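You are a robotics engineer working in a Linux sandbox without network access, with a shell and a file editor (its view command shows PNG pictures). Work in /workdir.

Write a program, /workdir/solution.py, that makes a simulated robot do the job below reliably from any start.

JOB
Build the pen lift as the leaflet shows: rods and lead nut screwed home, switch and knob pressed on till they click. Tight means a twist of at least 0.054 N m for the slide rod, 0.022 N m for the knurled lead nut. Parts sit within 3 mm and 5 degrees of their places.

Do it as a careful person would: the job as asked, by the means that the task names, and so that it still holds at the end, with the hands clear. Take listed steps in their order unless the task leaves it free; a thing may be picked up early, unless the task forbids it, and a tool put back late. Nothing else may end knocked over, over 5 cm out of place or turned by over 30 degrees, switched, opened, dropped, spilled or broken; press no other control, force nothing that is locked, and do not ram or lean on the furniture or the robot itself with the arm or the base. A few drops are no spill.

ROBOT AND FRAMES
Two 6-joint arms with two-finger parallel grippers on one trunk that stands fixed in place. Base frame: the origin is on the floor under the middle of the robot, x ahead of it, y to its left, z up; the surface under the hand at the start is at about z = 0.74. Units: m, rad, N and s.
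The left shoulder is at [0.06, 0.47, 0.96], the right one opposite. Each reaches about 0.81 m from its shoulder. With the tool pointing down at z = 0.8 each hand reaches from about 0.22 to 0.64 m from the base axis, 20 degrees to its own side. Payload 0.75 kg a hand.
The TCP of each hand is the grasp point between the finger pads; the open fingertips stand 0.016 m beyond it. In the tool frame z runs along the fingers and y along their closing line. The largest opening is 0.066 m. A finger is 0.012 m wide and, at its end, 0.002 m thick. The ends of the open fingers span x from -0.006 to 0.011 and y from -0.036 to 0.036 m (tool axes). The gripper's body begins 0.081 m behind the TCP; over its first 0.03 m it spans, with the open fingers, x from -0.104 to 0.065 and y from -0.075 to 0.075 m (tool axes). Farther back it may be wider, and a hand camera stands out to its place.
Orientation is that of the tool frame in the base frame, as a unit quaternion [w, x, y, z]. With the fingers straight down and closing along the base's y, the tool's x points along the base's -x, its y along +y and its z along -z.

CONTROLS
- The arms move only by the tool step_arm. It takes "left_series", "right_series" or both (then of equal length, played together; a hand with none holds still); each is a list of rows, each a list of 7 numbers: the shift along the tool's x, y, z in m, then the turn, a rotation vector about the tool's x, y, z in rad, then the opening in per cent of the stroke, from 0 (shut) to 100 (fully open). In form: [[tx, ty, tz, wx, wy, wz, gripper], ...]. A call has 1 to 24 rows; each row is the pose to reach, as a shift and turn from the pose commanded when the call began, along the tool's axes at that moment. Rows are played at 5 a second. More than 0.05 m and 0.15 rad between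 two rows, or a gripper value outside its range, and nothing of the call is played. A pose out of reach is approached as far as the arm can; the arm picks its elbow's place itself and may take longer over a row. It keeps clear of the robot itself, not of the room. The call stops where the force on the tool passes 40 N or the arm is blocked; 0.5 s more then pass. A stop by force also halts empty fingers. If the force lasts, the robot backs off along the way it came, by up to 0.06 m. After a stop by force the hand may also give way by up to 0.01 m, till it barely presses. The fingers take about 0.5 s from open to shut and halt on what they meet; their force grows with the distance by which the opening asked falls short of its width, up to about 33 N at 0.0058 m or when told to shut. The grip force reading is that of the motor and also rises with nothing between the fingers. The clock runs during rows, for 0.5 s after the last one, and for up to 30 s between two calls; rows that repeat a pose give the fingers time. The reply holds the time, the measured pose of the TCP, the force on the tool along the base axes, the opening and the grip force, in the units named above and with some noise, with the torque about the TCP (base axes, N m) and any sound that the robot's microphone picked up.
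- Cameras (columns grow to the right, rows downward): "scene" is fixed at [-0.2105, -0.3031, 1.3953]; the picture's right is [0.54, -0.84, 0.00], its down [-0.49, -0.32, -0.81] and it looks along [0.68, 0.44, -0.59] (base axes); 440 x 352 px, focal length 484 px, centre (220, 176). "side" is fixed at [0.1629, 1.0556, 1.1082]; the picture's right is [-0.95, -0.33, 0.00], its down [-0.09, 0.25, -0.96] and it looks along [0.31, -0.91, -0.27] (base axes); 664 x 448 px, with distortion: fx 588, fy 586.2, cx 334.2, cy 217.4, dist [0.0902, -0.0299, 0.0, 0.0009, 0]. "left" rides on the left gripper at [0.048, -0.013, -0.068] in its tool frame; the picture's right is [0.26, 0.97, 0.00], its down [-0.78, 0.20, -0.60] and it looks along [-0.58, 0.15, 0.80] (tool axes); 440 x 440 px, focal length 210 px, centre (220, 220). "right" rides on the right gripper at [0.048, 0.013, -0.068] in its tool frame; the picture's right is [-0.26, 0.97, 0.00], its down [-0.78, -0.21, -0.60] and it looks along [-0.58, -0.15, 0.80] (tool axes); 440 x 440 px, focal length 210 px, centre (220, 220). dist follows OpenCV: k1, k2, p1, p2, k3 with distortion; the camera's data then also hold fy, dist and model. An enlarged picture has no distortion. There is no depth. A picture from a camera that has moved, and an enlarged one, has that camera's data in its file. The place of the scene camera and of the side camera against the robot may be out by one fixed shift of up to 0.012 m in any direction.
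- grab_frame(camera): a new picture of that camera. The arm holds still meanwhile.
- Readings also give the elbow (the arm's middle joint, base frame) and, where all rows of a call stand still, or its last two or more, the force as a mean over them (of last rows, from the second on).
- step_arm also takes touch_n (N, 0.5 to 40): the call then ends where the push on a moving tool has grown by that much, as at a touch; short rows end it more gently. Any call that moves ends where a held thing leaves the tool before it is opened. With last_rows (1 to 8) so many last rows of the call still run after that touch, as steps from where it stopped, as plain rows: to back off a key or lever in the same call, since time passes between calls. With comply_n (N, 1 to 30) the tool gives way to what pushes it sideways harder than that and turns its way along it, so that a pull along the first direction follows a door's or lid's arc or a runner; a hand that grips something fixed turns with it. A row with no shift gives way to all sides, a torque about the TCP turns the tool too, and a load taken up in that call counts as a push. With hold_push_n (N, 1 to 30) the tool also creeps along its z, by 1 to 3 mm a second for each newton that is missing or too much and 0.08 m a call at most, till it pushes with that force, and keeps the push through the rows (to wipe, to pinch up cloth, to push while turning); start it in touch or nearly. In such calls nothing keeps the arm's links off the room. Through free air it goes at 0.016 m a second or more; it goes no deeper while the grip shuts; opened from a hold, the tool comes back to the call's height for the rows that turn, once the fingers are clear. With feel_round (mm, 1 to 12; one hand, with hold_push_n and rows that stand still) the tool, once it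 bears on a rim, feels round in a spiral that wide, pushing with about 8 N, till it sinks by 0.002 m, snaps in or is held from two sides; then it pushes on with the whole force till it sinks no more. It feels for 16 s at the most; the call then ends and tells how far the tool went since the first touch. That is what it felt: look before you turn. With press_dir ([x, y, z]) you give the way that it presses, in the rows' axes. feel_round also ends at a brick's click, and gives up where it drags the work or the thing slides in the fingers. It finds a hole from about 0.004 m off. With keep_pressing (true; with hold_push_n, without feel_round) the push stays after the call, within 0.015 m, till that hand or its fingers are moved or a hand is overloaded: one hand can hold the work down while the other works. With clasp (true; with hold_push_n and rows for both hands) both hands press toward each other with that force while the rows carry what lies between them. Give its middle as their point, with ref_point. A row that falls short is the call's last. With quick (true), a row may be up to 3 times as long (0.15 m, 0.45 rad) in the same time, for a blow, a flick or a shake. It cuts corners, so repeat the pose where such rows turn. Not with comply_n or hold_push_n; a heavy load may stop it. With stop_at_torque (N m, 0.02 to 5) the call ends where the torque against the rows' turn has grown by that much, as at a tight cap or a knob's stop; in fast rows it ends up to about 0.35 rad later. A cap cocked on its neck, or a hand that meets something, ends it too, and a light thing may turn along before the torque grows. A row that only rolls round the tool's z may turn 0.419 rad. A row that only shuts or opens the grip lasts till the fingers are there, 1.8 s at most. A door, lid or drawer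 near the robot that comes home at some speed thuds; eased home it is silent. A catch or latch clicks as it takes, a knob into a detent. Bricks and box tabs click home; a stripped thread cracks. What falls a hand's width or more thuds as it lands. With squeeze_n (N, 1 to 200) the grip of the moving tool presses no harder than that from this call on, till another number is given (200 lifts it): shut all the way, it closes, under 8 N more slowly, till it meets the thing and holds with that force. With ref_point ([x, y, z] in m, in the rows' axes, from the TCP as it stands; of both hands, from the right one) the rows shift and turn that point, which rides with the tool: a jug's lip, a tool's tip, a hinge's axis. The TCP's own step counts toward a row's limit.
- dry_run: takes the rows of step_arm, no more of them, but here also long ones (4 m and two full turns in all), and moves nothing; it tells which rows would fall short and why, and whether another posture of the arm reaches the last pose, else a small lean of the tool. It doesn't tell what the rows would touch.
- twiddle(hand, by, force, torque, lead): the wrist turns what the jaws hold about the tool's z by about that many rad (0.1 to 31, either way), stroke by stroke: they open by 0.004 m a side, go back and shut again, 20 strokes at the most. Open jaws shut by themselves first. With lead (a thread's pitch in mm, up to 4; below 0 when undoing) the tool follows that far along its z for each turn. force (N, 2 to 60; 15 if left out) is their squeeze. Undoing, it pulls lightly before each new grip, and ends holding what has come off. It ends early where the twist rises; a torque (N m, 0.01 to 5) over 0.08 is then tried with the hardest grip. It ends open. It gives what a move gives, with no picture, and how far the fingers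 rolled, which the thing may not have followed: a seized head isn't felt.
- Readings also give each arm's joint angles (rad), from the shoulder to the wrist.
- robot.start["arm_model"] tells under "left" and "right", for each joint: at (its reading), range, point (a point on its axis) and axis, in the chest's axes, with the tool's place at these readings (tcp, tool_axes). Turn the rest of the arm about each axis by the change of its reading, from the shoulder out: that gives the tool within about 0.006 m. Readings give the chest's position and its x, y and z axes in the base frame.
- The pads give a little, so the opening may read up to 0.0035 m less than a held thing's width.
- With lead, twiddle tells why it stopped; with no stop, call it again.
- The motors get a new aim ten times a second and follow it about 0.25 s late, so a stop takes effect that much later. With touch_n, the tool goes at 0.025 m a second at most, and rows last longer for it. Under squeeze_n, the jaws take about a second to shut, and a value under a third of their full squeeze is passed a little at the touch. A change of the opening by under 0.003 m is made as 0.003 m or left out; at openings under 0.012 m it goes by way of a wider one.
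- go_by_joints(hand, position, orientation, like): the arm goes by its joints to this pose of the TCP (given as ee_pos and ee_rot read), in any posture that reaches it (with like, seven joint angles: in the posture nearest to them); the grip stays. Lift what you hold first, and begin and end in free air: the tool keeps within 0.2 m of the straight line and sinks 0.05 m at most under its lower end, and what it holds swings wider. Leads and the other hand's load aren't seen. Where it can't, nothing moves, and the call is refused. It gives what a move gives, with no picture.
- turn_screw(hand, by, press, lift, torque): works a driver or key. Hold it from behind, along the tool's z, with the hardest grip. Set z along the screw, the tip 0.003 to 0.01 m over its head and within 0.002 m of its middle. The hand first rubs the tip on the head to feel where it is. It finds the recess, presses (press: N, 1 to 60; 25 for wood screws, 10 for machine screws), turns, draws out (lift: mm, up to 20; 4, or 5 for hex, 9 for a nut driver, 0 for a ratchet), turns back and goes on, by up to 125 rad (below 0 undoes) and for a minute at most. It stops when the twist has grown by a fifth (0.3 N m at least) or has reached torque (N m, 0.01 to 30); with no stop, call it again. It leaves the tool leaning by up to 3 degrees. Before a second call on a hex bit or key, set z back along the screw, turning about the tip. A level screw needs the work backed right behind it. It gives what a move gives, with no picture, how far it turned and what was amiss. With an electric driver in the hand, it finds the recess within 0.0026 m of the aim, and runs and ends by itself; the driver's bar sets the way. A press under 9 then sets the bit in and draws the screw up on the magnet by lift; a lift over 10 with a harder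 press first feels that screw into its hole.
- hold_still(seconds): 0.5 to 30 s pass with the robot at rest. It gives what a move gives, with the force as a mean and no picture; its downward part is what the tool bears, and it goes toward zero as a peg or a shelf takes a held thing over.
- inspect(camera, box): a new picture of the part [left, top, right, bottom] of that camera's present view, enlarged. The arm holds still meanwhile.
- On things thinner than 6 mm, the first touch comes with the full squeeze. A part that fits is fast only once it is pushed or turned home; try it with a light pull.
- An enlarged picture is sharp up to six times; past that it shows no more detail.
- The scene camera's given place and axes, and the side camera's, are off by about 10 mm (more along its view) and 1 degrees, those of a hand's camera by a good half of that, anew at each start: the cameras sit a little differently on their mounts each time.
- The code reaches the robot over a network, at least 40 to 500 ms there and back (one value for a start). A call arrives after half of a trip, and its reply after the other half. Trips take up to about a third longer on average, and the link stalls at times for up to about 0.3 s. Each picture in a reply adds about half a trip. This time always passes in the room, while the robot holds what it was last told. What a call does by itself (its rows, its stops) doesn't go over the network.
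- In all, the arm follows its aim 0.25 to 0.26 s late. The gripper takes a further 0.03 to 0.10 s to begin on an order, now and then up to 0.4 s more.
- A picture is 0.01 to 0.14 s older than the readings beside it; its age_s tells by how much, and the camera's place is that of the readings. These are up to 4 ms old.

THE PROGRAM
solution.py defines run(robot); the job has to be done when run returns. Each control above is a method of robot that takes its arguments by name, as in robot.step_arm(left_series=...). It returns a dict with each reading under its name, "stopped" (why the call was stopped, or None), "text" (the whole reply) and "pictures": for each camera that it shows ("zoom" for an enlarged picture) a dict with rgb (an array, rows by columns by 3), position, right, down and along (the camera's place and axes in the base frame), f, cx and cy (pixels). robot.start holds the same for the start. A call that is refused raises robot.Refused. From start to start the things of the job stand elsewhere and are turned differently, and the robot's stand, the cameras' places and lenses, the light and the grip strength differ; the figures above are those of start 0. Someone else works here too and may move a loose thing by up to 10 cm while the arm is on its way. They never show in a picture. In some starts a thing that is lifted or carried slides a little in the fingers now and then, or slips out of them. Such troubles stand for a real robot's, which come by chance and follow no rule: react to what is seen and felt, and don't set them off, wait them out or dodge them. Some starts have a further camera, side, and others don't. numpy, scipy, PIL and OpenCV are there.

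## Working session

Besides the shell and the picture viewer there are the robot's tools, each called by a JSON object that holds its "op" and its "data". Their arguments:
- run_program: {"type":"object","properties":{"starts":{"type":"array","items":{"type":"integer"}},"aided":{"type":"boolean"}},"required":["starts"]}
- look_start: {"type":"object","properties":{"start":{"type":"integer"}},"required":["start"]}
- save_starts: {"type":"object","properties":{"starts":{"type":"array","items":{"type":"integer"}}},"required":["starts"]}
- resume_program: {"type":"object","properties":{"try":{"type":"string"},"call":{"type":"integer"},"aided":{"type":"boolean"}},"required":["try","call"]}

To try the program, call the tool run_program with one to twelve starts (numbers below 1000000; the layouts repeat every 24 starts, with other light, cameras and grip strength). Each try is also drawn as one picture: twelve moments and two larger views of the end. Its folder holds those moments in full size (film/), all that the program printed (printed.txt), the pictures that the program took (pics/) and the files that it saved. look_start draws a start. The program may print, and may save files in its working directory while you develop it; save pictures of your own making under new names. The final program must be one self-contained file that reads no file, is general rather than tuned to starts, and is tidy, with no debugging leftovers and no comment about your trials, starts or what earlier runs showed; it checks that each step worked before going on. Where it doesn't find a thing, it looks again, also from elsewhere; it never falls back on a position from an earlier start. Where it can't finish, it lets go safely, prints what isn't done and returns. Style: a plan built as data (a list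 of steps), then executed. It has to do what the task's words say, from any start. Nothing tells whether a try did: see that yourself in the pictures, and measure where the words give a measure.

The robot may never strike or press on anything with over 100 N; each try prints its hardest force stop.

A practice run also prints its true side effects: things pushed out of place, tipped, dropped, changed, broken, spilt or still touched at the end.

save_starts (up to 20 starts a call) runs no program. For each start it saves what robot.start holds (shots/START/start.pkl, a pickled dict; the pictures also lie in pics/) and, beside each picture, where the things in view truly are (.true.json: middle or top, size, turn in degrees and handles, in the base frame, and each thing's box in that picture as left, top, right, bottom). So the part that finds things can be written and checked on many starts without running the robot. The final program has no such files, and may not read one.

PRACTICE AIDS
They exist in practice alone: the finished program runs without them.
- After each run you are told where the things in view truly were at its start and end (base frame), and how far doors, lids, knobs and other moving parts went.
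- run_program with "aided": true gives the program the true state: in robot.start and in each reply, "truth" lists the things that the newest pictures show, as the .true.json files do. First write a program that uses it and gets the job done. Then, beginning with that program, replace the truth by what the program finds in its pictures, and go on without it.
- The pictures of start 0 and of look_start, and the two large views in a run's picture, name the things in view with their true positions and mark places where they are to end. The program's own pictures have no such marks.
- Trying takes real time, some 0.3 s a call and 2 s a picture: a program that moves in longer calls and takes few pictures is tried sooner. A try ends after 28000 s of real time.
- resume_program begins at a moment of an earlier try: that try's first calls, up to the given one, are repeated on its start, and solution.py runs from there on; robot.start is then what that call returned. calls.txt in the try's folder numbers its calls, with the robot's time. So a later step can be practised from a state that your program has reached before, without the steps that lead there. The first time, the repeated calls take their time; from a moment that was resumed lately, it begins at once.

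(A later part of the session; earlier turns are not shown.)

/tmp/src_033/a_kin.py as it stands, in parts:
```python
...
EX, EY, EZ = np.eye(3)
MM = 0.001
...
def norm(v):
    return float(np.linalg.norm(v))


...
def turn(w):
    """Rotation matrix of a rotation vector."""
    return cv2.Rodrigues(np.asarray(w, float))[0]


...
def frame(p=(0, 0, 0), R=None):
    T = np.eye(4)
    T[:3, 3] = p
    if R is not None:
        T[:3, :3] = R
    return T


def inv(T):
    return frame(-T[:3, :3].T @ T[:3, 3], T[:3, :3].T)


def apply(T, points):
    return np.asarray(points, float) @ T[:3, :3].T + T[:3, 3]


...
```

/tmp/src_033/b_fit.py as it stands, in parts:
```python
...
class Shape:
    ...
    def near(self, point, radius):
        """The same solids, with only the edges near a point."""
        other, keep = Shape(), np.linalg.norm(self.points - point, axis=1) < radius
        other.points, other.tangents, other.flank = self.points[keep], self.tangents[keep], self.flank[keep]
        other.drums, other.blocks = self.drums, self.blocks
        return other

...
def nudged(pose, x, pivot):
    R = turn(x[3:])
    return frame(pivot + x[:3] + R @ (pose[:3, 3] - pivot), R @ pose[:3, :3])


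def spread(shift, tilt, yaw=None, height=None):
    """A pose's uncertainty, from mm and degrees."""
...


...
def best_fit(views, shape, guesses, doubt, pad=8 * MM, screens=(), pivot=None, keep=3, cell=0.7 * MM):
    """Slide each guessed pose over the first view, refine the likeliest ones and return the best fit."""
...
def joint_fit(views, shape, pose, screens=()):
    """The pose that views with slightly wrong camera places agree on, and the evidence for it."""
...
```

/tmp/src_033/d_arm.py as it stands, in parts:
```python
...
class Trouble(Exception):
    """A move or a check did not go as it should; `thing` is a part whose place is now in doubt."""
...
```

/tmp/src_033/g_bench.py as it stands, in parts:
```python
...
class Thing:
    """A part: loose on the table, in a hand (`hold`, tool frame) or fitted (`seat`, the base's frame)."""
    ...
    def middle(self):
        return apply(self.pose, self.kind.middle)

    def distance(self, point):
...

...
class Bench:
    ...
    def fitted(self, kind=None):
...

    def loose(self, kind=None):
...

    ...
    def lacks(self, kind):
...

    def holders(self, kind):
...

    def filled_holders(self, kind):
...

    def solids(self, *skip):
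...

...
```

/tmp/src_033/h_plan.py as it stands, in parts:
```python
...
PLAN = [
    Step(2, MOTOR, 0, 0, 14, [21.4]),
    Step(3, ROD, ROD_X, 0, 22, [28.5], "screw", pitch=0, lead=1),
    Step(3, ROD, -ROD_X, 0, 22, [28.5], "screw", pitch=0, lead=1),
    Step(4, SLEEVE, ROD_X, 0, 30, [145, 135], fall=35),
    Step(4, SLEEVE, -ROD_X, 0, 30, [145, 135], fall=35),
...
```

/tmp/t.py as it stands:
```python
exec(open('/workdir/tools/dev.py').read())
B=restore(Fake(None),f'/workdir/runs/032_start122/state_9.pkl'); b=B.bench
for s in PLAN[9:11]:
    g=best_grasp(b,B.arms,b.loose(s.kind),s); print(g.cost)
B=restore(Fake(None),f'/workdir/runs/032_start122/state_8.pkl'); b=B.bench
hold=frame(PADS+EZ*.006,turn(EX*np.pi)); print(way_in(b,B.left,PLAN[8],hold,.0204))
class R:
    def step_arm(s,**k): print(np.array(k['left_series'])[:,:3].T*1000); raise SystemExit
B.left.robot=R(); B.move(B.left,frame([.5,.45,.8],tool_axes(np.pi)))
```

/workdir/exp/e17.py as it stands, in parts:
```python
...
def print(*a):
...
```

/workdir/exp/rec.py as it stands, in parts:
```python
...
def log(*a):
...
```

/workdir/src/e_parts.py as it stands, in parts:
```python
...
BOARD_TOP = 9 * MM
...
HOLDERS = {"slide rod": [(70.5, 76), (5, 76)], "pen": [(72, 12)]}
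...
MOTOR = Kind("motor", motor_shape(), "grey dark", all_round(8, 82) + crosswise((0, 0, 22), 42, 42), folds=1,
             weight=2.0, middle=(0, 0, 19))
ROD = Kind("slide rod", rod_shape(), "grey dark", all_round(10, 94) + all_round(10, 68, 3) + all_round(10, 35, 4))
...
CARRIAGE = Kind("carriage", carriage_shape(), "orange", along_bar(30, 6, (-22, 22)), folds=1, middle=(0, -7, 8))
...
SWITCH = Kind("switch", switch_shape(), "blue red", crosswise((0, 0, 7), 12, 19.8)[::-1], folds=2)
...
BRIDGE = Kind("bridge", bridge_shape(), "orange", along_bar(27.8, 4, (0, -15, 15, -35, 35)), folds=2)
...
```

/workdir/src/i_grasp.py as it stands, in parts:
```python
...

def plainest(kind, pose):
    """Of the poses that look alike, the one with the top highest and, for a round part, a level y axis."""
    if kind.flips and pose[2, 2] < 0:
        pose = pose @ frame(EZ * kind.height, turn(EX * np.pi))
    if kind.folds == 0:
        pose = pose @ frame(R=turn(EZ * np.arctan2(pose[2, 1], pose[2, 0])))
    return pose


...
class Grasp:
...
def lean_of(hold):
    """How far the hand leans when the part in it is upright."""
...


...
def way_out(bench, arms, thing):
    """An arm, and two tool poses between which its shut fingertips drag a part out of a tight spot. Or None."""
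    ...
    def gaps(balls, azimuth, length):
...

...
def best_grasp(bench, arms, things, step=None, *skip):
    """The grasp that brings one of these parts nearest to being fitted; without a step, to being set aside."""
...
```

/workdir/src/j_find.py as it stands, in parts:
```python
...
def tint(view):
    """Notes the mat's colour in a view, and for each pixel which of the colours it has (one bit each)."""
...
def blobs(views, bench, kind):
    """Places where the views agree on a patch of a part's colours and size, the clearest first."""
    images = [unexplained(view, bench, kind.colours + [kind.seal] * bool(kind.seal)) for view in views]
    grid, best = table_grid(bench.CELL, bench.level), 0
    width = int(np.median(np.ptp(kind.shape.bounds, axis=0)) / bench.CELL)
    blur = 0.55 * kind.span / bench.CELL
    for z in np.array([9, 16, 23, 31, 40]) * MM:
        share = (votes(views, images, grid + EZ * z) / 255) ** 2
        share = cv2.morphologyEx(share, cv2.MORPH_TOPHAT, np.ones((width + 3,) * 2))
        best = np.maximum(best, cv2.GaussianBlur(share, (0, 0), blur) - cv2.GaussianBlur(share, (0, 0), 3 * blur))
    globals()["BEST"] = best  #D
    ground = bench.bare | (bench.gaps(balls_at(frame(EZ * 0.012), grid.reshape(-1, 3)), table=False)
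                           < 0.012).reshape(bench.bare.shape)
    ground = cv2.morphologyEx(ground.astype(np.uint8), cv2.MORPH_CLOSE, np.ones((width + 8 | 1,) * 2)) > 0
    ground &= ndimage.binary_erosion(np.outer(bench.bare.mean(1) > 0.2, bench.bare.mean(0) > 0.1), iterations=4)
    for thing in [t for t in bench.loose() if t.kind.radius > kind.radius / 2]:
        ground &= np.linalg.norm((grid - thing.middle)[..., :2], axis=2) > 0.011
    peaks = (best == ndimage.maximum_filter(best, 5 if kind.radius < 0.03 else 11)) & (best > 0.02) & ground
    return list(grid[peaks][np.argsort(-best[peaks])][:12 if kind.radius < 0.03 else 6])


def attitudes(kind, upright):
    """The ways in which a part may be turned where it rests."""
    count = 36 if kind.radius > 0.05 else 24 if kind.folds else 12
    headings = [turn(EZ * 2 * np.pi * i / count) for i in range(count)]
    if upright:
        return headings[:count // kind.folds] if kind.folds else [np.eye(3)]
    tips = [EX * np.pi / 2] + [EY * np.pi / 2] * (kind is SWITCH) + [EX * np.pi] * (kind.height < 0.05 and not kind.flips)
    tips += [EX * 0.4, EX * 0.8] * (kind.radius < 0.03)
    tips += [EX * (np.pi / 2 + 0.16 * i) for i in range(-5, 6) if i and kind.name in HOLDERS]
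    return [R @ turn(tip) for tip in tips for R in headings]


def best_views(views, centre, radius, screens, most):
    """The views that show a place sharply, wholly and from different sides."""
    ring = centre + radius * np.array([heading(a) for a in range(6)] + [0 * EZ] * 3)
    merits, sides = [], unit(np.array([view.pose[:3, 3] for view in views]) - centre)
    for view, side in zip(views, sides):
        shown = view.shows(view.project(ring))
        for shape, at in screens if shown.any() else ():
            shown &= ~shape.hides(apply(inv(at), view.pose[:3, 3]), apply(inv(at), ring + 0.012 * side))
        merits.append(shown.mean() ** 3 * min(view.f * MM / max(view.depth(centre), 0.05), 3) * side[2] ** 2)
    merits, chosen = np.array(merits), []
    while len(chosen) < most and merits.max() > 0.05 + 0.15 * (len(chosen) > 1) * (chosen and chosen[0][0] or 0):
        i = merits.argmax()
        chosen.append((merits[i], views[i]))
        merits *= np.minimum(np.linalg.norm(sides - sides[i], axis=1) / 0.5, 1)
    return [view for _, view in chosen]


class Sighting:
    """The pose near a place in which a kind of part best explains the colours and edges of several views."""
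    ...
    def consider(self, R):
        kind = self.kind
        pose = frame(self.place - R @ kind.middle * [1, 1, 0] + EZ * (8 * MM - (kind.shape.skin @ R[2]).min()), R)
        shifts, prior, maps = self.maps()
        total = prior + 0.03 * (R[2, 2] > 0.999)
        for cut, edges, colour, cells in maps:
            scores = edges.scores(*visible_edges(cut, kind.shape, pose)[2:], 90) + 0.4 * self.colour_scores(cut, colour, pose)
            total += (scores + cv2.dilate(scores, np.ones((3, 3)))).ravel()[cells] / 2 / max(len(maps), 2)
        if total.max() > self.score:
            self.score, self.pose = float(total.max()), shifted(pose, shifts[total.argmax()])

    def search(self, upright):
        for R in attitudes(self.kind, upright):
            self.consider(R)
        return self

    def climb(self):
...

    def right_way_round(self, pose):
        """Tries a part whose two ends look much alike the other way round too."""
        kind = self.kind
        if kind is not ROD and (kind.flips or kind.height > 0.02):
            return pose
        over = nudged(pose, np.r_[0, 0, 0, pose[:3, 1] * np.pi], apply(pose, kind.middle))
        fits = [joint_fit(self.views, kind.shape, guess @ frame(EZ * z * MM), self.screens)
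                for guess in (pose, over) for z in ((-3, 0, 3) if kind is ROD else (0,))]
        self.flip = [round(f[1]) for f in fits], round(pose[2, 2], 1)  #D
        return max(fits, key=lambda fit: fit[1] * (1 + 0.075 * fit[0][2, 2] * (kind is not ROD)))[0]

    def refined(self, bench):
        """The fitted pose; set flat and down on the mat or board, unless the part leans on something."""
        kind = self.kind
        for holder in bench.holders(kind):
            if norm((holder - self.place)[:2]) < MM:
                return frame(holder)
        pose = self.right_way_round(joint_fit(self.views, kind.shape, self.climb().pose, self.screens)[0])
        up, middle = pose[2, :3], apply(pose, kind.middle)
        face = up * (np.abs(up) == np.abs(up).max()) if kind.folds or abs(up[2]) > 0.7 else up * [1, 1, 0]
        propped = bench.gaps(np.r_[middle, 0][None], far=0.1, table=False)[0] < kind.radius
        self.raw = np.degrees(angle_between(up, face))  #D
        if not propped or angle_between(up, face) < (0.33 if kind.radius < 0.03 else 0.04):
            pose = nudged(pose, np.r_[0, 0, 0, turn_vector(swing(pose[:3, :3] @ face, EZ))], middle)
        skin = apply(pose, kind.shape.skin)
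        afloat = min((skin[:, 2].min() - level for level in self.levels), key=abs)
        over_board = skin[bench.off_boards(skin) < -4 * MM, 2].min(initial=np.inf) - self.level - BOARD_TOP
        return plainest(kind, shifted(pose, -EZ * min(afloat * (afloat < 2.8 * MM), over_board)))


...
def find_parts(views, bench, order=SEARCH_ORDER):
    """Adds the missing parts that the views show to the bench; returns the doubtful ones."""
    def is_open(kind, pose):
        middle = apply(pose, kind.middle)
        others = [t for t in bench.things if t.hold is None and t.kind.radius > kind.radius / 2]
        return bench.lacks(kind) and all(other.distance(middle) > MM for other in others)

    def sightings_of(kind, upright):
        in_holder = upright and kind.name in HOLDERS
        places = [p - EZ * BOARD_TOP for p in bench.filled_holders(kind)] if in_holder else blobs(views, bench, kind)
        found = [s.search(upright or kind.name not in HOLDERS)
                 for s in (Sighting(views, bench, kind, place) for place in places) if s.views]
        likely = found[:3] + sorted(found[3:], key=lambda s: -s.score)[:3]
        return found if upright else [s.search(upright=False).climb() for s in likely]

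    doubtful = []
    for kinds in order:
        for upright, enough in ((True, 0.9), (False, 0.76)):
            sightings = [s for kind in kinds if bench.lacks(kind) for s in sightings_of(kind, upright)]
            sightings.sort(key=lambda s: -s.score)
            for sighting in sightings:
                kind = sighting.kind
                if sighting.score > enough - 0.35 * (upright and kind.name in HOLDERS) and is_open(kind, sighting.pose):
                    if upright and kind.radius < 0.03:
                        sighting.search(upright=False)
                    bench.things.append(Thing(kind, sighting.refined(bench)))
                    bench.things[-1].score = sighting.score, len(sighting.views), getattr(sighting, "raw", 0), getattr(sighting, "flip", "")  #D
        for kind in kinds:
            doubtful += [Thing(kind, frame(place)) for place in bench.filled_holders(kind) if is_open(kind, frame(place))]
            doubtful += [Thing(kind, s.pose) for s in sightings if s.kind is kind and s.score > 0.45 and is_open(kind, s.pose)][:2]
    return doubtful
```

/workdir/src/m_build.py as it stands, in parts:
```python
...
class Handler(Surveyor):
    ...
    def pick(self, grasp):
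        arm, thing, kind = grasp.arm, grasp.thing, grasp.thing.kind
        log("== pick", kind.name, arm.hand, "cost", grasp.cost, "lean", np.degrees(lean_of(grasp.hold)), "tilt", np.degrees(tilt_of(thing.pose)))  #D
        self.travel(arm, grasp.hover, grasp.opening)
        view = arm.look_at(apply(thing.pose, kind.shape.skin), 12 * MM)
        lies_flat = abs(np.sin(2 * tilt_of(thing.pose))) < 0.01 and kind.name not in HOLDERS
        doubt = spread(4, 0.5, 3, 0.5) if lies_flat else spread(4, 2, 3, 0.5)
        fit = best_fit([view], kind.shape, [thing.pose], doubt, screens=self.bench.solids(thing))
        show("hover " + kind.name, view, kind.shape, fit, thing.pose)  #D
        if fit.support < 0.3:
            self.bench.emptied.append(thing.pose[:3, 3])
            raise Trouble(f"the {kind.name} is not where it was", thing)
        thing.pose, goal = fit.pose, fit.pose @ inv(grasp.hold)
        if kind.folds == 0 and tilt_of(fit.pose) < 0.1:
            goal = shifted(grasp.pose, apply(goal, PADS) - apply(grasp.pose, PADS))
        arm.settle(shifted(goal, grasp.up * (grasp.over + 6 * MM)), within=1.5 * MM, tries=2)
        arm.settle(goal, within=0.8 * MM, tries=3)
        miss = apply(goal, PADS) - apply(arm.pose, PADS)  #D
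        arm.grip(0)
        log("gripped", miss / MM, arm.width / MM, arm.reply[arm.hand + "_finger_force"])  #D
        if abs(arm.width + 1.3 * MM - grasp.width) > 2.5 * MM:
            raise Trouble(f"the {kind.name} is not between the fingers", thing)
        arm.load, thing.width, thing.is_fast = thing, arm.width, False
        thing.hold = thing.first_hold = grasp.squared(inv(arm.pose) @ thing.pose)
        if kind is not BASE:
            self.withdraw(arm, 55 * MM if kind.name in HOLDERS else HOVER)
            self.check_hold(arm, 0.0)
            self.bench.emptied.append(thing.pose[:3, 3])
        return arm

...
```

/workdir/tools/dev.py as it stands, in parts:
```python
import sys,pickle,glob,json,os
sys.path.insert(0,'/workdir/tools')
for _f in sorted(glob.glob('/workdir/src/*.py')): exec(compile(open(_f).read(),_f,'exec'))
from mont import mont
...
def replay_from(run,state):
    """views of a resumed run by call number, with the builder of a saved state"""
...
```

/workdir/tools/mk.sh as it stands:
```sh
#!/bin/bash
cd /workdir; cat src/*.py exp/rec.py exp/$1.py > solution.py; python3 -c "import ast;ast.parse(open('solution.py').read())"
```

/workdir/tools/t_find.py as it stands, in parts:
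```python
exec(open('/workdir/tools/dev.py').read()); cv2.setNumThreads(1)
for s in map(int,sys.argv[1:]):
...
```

View /workdir/view/m.png

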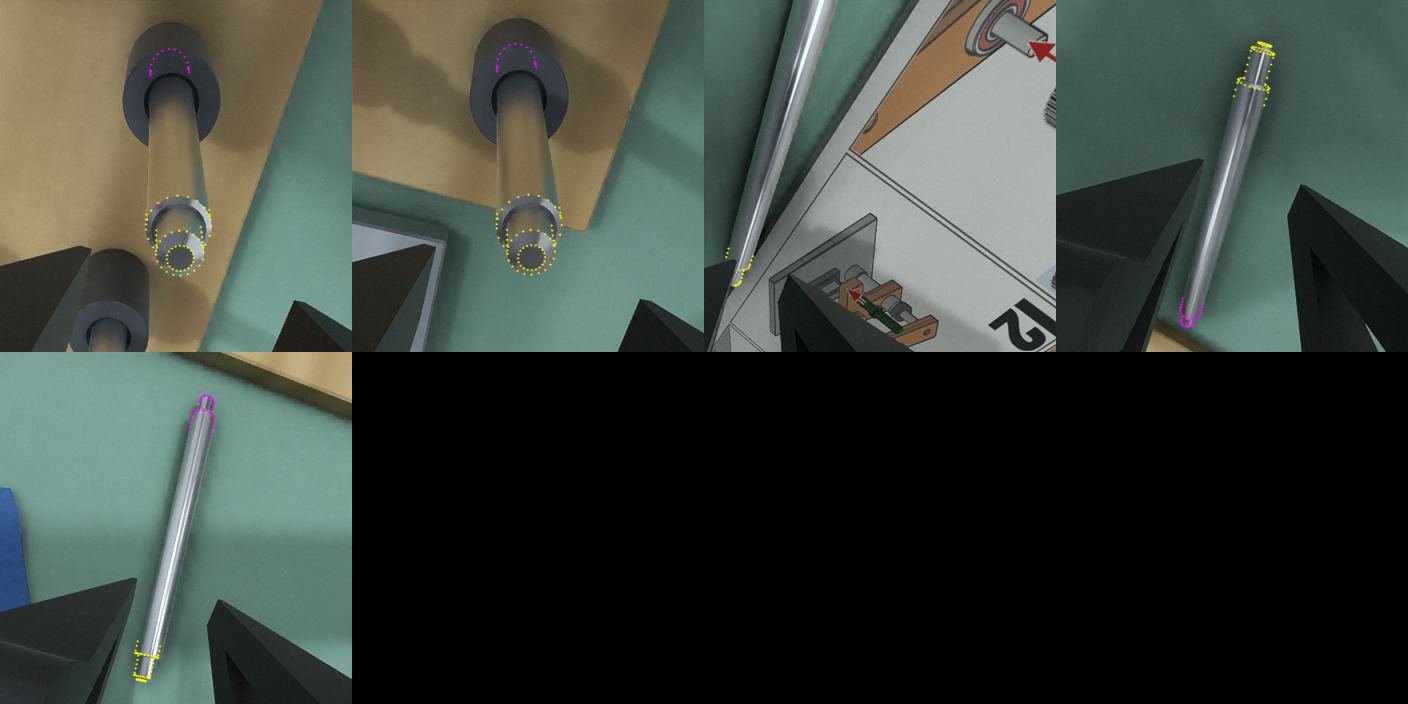

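```bash
cd /workdir && python3 - <<'E'
import sys; sys.path.insert(0,'/workdir/tools'); from ed import sub
sub('j_find.py',
("def attitudes(","def best_views("),'''def attitudes(kind, posture):
    """The ways in which a part may be turned when it is standing, lying or leaning on something."""
    count = 36 if kind.radius > 0.05 else 24 if kind.folds else 12
    headings = [turn(EZ * 2 * np.pi * i / count) for i in range(count)]
    if posture == "standing":
        return headings[:count // kind.folds] if kind.folds else [np.eye(3)]
    if posture == "lying":
        tips = [EX * np.pi / 2] + [EY * np.pi / 2] * (kind is SWITCH) + [EX * 0.4, EX * 0.8] * (kind.radius < 0.03)
        tips += [EX * np.pi] * (kind.height < 0.05 and not kind.flips)
    elif kind in (BRIDGE, CARRIAGE):
        tips = [EY * (flat + 0.16 * i) for flat in (0, np.pi) for i in (-3, -2, -1, 1, 2, 3)]
    else:
        tips = [EX * (np.pi / 2 + 0.16 * i) for i in range(-5, 6) if i]
    return [R @ turn(tip) for tip in tips for R in headings]


def is_reversed(views, pose, screens):
    """Whether the two ends of a slide rod fit these views better with its pose turned end for end."""
    support = [sum(best_fit([view], ROD.shape.near(EZ * z, 16 * MM), [guess], spread(2, 0.3), 4 * MM, screens,
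                            cell=0.35 * MM).support for view in views for z in (0, ROD.height))
               for guess in (pose, end_for_end(ROD, pose))]
    log("ends", *support)  #D
    return support[1] > support[0] + 0.03


''',
"""    def search(self, upright):
        for R in attitudes(self.kind, upright):""","""    def search(self, posture):
        for R in attitudes(self.kind, posture):""",
("        kind = self.kind\n        if kind is not ROD and","    def refined("),'''        kind = self.kind
        pose, evidence = joint_fit(self.views, kind.shape, pose, self.screens)
        if kind is ROD and is_reversed(self.views, pose, self.screens):
            return end_for_end(kind, pose)
        if kind.flips or kind.height > 0.02:
            return pose
        over = nudged(pose, np.r_[0, 0, 0, pose[:3, 1] * np.pi], apply(pose, kind.middle))
        over, rival = joint_fit(self.views, kind.shape, over, self.screens)
        self.flip = round(evidence), round(rival), round(pose[2, 2], 1)  #D
        return over if rival * (1 + 0.15 * over[2, 2]) > evidence else pose

''',
'"""Tries a part whose two ends look much alike the other way round too."""','"""Fits a pose; a part whose two ends look much alike is tried the other way round too."""',
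"self.right_way_round(joint_fit(self.views, kind.shape, self.climb().pose, self.screens)[0])","self.right_way_round(self.climb().pose)",
("    def is_open(kind, pose):",None),'''    def is_open(kind, pose):
        """Whether such a part is still missing, and there is space for it."""
        others = [t for t in bench.things if t.hold is None and t.kind.radius > kind.radius / 2]
        sunk = [t.kind.shape.distance(apply(inv(t.pose) @ pose, kind.shape.skin)) < -2 * MM for t in bench.fitted()]
        return (bench.lacks(kind) and all(other.distance(apply(pose, kind.middle)) > MM for other in others)
                and (kind.radius < 0.03 or np.any(sunk, 0).mean() < 0.1))

    def sightings_of(kind, posture):
        in_holder = posture == "standing" and kind.name in HOLDERS
        places = [p - EZ * BOARD_TOP for p in bench.filled_holders(kind)] if in_holder else blobs(views, bench, kind)
        found = [s for s in (Sighting(views, bench, kind, place) for place in places) if s.views]
        if posture == "standing":
            return [s.search(posture) for s in found]
        if posture == "leaning":
            found = [s for s in found if kind.radius > 0.03 and bench.gaps(np.r_[s.place, 0][None], table=False) < 0.03][:2]
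        elif kind.name not in HOLDERS:
            found = [s.search("standing") for s in found]
            found = found[:3] + sorted(found[3:], key=lambda s: -s.score)[:3]
        return [s.search(posture).climb() for s in found]

    doubtful = []
    for kinds in order:
        unsure = []
        for posture, enough in (("standing", 0.9), ("lying", 0.76), ("leaning", 0.76)):
            sightings = [s for kind in kinds if bench.lacks(kind) for s in sightings_of(kind, posture)]
            for sighting in sorted(sightings, key=lambda s: -s.score):
                kind, stands = sighting.kind, posture == "standing"
                if sighting.score > enough - 0.35 * (stands and kind.name in HOLDERS) and is_open(kind, sighting.pose):
                    if stands and kind.radius < 0.03:
                        sighting.search("lying")
                    bench.things.append(Thing(kind, sighting.refined(bench)))
                    bench.things[-1].score = sighting.score, len(sighting.views), getattr(sighting, "raw", 0), getattr(sighting, "flip", "")  #D
                elif sighting.score > 0.45 and not stands:
                    unsure.append(sighting)
        unsure.sort(key=lambda s: -s.score)
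        for kind in kinds:
            doubtful += [Thing(kind, frame(place)) for place in bench.filled_holders(kind) if is_open(kind, frame(place))]
            doubtful += [Thing(kind, s.pose) for s in unsure if s.kind is kind and is_open(kind, s.pose)][:2]
    return doubtful
''')
sub('i_grasp.py',
"def plainest(","""def end_for_end(kind, pose):
    return pose @ frame(EZ * kind.height, turn(EX * np.pi))


def plainest(""",
"        pose = pose @ frame(EZ * kind.height, turn(EX * np.pi))\n    if kind.folds","        pose = end_for_end(kind, pose)\n    if kind.folds")
sub('m_build.py',
"        thing.pose, goal = fit.pose, fit.pose @ inv(grasp.hold)\n",
"""        if kind is ROD and is_reversed([view], fit.pose, self.bench.solids(thing)):
            thing.pose = plainest(kind, end_for_end(kind, fit.pose))
            raise Trouble(f"the {kind.name} is the other way round")
        thing.pose, goal = fit.pose, fit.pose @ inv(grasp.hold)
""")
E
cat > /tmp/m.py <<'E'
exec(open('/workdir/tools/dev.py').read())
for run,st,rs in (('033_start105','state_1',[(177,204),(177,208)]),('033_start105','state_2',[(292,314),(337,357)]),('033_start112','state_1',[(190,212),(213,269)])):
    B,V=replay_from(run,run+'/'+st); b=B.bench; b.emptied+=list(b.holders(ROD)); keep=[t for t in b.things if t not in b.loose(ROD)]
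    for lo,hi in rs:
        b.things=list(keep); W=[tint(v) for i,v in V.items() if lo<=i<=hi]; t0=time.time()
        find_parts(W,b); print(run,lo,hi,[(t.middle,t.pose[:3,2],round(t.score[0],2)) for t in b.loose(ROD)],'%ds'%(time.time()-t0))
        t0=time.time(); g=b.loose(ROD) and best_grasp(b,B.arms,b.loose(ROD),PLAN[1]); print('   grasp',g and (g.arm.hand,g.point/MM,round(g.cost,1),round(np.degrees(lean_of(g.held)))),'%ds'%(time.time()-t0))
B,V=replay_from('033_start119','033_start119/state_0'); b=B.bench
for lo,hi in ((138,152),(153,209)):
    b.things=[t for t in b.things if t.kind is not MOTOR]
    W=[tint(v) for i,v in V.items() if lo<=i<=hi]; t0=time.time()
    D=find_parts(W,b); print([(t.middle,t.pose[:3,2],t.score) for t in b.loose(MOTOR)],[t.middle for t in D],time.time()-t0)
b.things=[t for t in b.things if t.kind is MOTOR or norm(t.middle[:2]-[.53,.42])>.01]
g=best_grasp(b,B.arms,b.loose(MOTOR),PLAN[0]); print('   grasp',g and (g.arm.hand,g.point/MM,round(g.cost,1),round(np.degrees(lean_of(g.held)))), way_out(b,B.arms,b.loose(MOTOR)[0]) is not None)
E
python3 /tmp/m.py
```

```text
ends 2.91 2.82
033_start105 177 204 [(array([0.61, 0.2 , 0.75]), array([ 0.23, -0.97,  0.  ]), 0.96)] 7s
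   grasp ('left', array([ 0.,  0., 68.]), np.float64(4.9), 90) 0s
ends 2.87 2.44
033_start105 177 208 [(array([0.61, 0.2 , 0.75]), array([ 0.24, -0.97,  0.  ]), 0.98)] 7s
   grasp ('left', array([ 0.,  0., 68.]), np.float64(4.8), 90) 0s
ends 2.81 2.28
033_start105 292 314 [(array([0.61, 0.2 , 0.75]), array([ 0.25, -0.97, -0.  ]), 1.0)] 1s
   grasp ('left', array([ 0.,  0., 68.]), np.float64(4.9), 90) 0s
ends 2.75 2.34
033_start105 337 357 [(array([0.61, 0.2 , 0.75]), array([ 0.25, -0.97, -0.  ]), 0.99)] 1s
   grasp ('left', array([ 0.,  0., 68.]), np.float64(4.8), 90) 0s
ends 2.45 2.27
033_start112 190 212 [(array([0.46, 0.09, 0.76]), array([ 0.09,  1.  , -0.  ]), 0.77)] 1s
   grasp ('left', array([ 0.,  0., 68.]), np.float64(5.5), 100) 2s
ends 4.34 4.35
033_start112 213 269 [(array([0.46, 0.09, 0.78]), array([-0.13, -0.78, -0.61]), 0.79)] 8s
   grasp ('left', array([ 0.,  0., 94.]), np.float64(2.7), 108) 1s
[(array([0.52, 0.42, 0.77]), array([-0.98, -0.2 , -0.  ]), (0.9441022872924805, 2, np.float64(1.5046809839385464), ''))] [] 4.201563358306885
[(array([0.52, 0.42, 0.77]), array([-0.98, -0.21,  0.  ]), (0.9537601470947266, 2, np.float64(2.257653498120483), ''))] [] 13.45365047454834
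   grasp None True
```

```bash
cd /workdir && sed -i 's/np.any(sunk, 0).mean() < 0.1))/np.any(sunk, 0).mean() < 0.04))/' src/j_find.py && cat tools/par.sh && python3 /tmp/m.py | grep -A1 start112 && tools/par.sh t_find 2>&1 | cut -c1-220
```

```text
#!/bin/bash
export OMP_NUM_THREADS=1 OPENBLAS_NUM_THREADS=1; cd /workdir; t=$1; shift; L=("$@"); [ $# = 0 ] && L=($(seq 0 23)); n=$(( (${#L[@]}+1)/2 ))
python3 tools/$t.py ${L[@]:0:$n} > /tmp/f1 2>&1 &
python3 tools/$t.py ${L[@]:$n} > /tmp/f2 2>&1; wait; cat /tmp/f1 /tmp/f2
033_start112 190 212 [(array([0.46, 0.09, 0.79]), array([0.13, 0.83, 0.55]), 0.8)] 5s
   grasp ('left', array([ 0.,  0., 68.]), np.float64(4.7), 53) 1s
033_start112 213 269 [] 7s
   grasp [] 0s
0 41s 177MB  MISS motor[[0.73, 0.03], [0.67, 0.55]] ('lead screw motor', [0.67, 0.546], 0)
1 25s 223MB slide rod 0.59/3 r0  t0 z9 [d0 t0 z9] | red bearing 1.01/4 r1  t0 z9 [d2 t0 z14] 
2 28s 228MB slide rod 0.56/2 r0  t0 z9 [d1 t0 z9] MISS linear bearing[[0.7, -0.22], [0.76, 0.29]] ('linear bearing', [0.698, -0.215], 0)
3 23s 228MB slide rod 0.61/3 r0  t0 z9 [d4 t0 z9] | red bearing 1.14/3 r2  t0 z9 [d3 t0 z14] 
4 22s 230MB motor 0.98/3 r0  t0 z0 [d15 t0 z0] | knob 1.06/3 r35 (344, 243, np.float64(0.8)) t35 z-0[ 0.54 -0.14]  ('lead screw motor', [0.465, 0.615], 0)
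5 35s 231MB bridge 1.23/3 r1 (513, 403, np.float64(1.0)) t0 z19 [d4 t2 z16] MISS bumper[[0.36, 0.49], [0.34, 0.5]] ('rubber bumper', [0.462, -0.109], 0)
6 34s 231MB motor 0.97/4 r0  t0 z3 [d0 t0 z0] | bridge 1.12/4 r2 (579, 436, np.float64(1.0)) t0 z19 [d0 t3 z16] | slide rod 0.62/2 r0  t0 z9 [d1 t0 z9] | bumper 0.93/3 r5  t90 z9 [d6 t0 z9] 
7 27s 232MB red bearing 1.12/3 r3  t0 z9 [d3 t0 z14] 
8 25s 232MB  
9 22s 232MB  
10 29s 232MB weight 1.05/3 r40  t40 z-0 [d2 t39 z-3] | linear bearing 0.83/3 r4  t90 z-0 [d4 t90 z-2] 
11 35s 232MB red bearing 1.03/4 r6  t0 z9 [d0 t0 z14] 
12 31s 182MB slide rod 0.62/2 r0  t0 z9 [d8 t0 z9] | linear bearing 0.97/3 r4  t0 z14 [d4 t0 z9] | lead nut 0.92/4 r36 (320, 212, np.float64(0.8)) t36 z-0 [d4 t35 z-3] | linear bearing 0.89/2 r2  t90 z-0 [d8 t90 z-4] 
13 28s 230MB slide rod 0.61/3 r0  t0 z9 [d6 t0 z9] 
14 24s 234MB bridge 1.21/2 r7 (321, 246, np.float64(1.0)) t7 z9 [d0 t4 z9] | linear bearing 0.81/3 r0  t0 z0 [d1 t0 z0] 
15 22s 237MB slide rod 0.60/4 r0  t0 z9 [d2 t0 z9] 
16 23s 239MB red bearing 1.03/4 r7  t0 z9 [d1 t0 z14] 
17 29s 244MB bridge 1.23/4 r9 (671, 536, np.float64(1.0)) t9 z9 [d0 t5 z9] 
18 33s 244MB bumper 1.03/4 r39  t39 z-0 [d4 t36 z-2] | switch 0.84/3 r35 (208, 169, np.float64(0.8)) t35 z0[ 0.5  -0.19] | linear bearing 0.82/3 r2  t0 z0 [d4 t0 z0] 
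19 28s 244MB  
20 26s 244MB  
21 28s 244MB slide rod 0.62/4 r0  t0 z9 [d2 t0 z9] | linear bearing 0.84/2 r9  t0 z0 [d3 t0 z0] 
22 28s 244MB  
23 25s 244MB knob 1.06/3 r35 (157, 148, np.float64(0.8)) t35 z-0[0.57 0.05] 
```

```bash
cd /workdir && python3 - <<'E'
import sys; sys.path.insert(0,'/workdir/tools'); from ed import sub
sub('j_find.py',
('        """Whether such a part is still missing','    def sightings_of'),'''        others = [t for t in bench.things if t.hold is None and t.kind.radius > kind.radius / 2]
        return bench.lacks(kind) and all(other.distance(apply(pose, kind.middle)) > MM for other in others)

    def cuts_pen_lift(kind, pose):
        sunk = [t.kind.shape.distance(apply(inv(t.pose) @ pose, kind.shape.skin)) < -2 * MM for t in bench.fitted()]
        return kind.radius > 0.03 and np.any(sunk, 0).mean() > 0.04

''',
'''                if sighting.score > enough - 0.35 * (stands and kind.name in HOLDERS) and is_open(kind, sighting.pose):
''','''                is_clear = sighting.score > enough - 0.35 * (stands and kind.name in HOLDERS)
                if is_clear and is_open(kind, sighting.pose) and not cuts_pen_lift(kind, sighting.pose):
''')
E
sed 's#/workdir/src/#/tmp/src_033/#' tools/dev.py > /tmp/dev_old.py; sed 's#/workdir/tools/dev.py#/tmp/dev_old.py#' tools/t_find.py > tools/t_find_old.py; tools/par.sh t_find_old 0 2 5 4| cut -c1-200; tools/par.sh t_find 0 2 5 4| cut -c1-200
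```

```text
0 27s 178MB  MISS motor[[0.67, 0.55]] ('lead screw motor', [0.67, 0.546], 0)
2 28s 222MB slide rod 0.56/2 r0  t0 z9 [d1 t0 z9] MISS linear bearing[[0.7, -0.22], [0.76, 0.29]] ('linear bearing', [0.698, -0.215], 0)
5 32s 178MB bridge 1.23/3 r1 (513, 403, np.float64(1.0)) t0 z19 [d4 t2 z16] MISS bumper[[0.36, 0.49], [0.34, 0.5]] ('rubber bumper', [0.462, -0.109], 0)
4 21s 226MB motor 0.98/3 r0  t0 z0 [d15 t0 z0] | knob 1.06/3 r35 (344, 243, np.float64(0.8)) t35 z-0[ 0.54 -0.14]  ('lead screw motor', [0.465, 0.615], 0)
0 41s 176MB  MISS motor[[0.73, 0.03], [0.67, 0.55]] ('lead screw motor', [0.67, 0.546], 0)
2 30s 222MB slide rod 0.56/2 r0  t0 z9 [d1 t0 z9] MISS linear bearing[[0.7, -0.22], [0.76, 0.29]] ('linear bearing', [0.698, -0.215], 0)
5 40s 177MB bridge 1.23/3 r1 (513, 403, np.float64(1.0)) t0 z19 [d4 t2 z16] MISS bumper[[0.36, 0.49], [0.34, 0.5]] ('rubber bumper', [0.462, -0.109], 0)
4 22s 224MB motor 0.98/3 r0  t0 z0 [d15 t0 z0] | knob 1.06/3 r35 (344, 243, np.float64(0.8)) t35 z-0[ 0.54 -0.14]  ('lead screw motor', [0.465, 0.615], 0)
```

```bash
cd /workdir && python3 - <<'E'
import sys; sys.path.insert(0,'/workdir/tools'); from ed import sub
sub('j_find.py',
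"    for thing in [t for t in bench.loose() if t.kind.radius","""    on_sheet = apply(inv(bench.fixtures[2][1]), grid)
    ground &= (np.abs(on_sheet[..., 0]) > 0.215) | (on_sheet[..., 2] > -0.01)
    for thing in [t for t in bench.loose() if t.kind.radius""",
'''        for posture, enough in (("standing", 0.9), ("lying", 0.76), ("leaning", 0.76)):''',
'''        for posture, maybe, enough in (("standing", 0.9, 0.9), ("lying", 0.45, 0.76), ("leaning", 0.7, 0.78)):''',
"elif sighting.score > 0.45 and not stands:","elif sighting.score > maybe:")
E
tools/par.sh t_find 0 2 5 10 18 23| cut -c1-200; cat > exp/e18.py <<'E'
DROPS={111:{'weight':1},112:{'slide rod':.9,'stop sleeve':1},119:{'motor':.5,'switch':.7,'lead nut':.7},105:{'slide rod':.5,'linear bearing':1},128:{'slide rod':.15,'carriage':.6},129:{'motor':.2,'pen':.15}}
E
tail -n +2 exp/e17.py >> exp/e18.py; tools/mk.sh e18
```

```text
0 40s 176MB  MISS motor[[0.67, 0.55], [0.52, 0.49]] ('lead screw motor', [0.67, 0.546], 0)
2 35s 222MB slide rod 0.56/2 r0  t0 z9 [d1 t0 z9] MISS linear bearing[[0.7, -0.22]] ('linear bearing', [0.698, -0.215], 0)
5 35s 227MB bridge 1.23/3 r1 (513, 403, np.float64(1.0)) t0 z19 [d4 t2 z16] MISS bumper[[0.36, 0.49], [0.34, 0.5]] ('rubber bumper', [0.462, -0.109], 0)
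10 28s 177MB weight 1.05/3 r40  t40 z-0 [d2 t39 z-3] | linear bearing 0.83/3 r4  t90 z-0 [d4 t90 z-2] 
18 36s 233MB bumper 1.03/4 r39  t39 z-0 [d4 t36 z-2] | switch 0.84/3 r35 (208, 169, np.float64(0.8)) t35 z0[ 0.5  -0.19] | linear bearing 0.82/3 r2  t0 z0 [d4 t0 z0] 
23 25s 235MB knob 1.06/3 r35 (157, 148, np.float64(0.8)) t35 z-0[0.57 0.05] 
```

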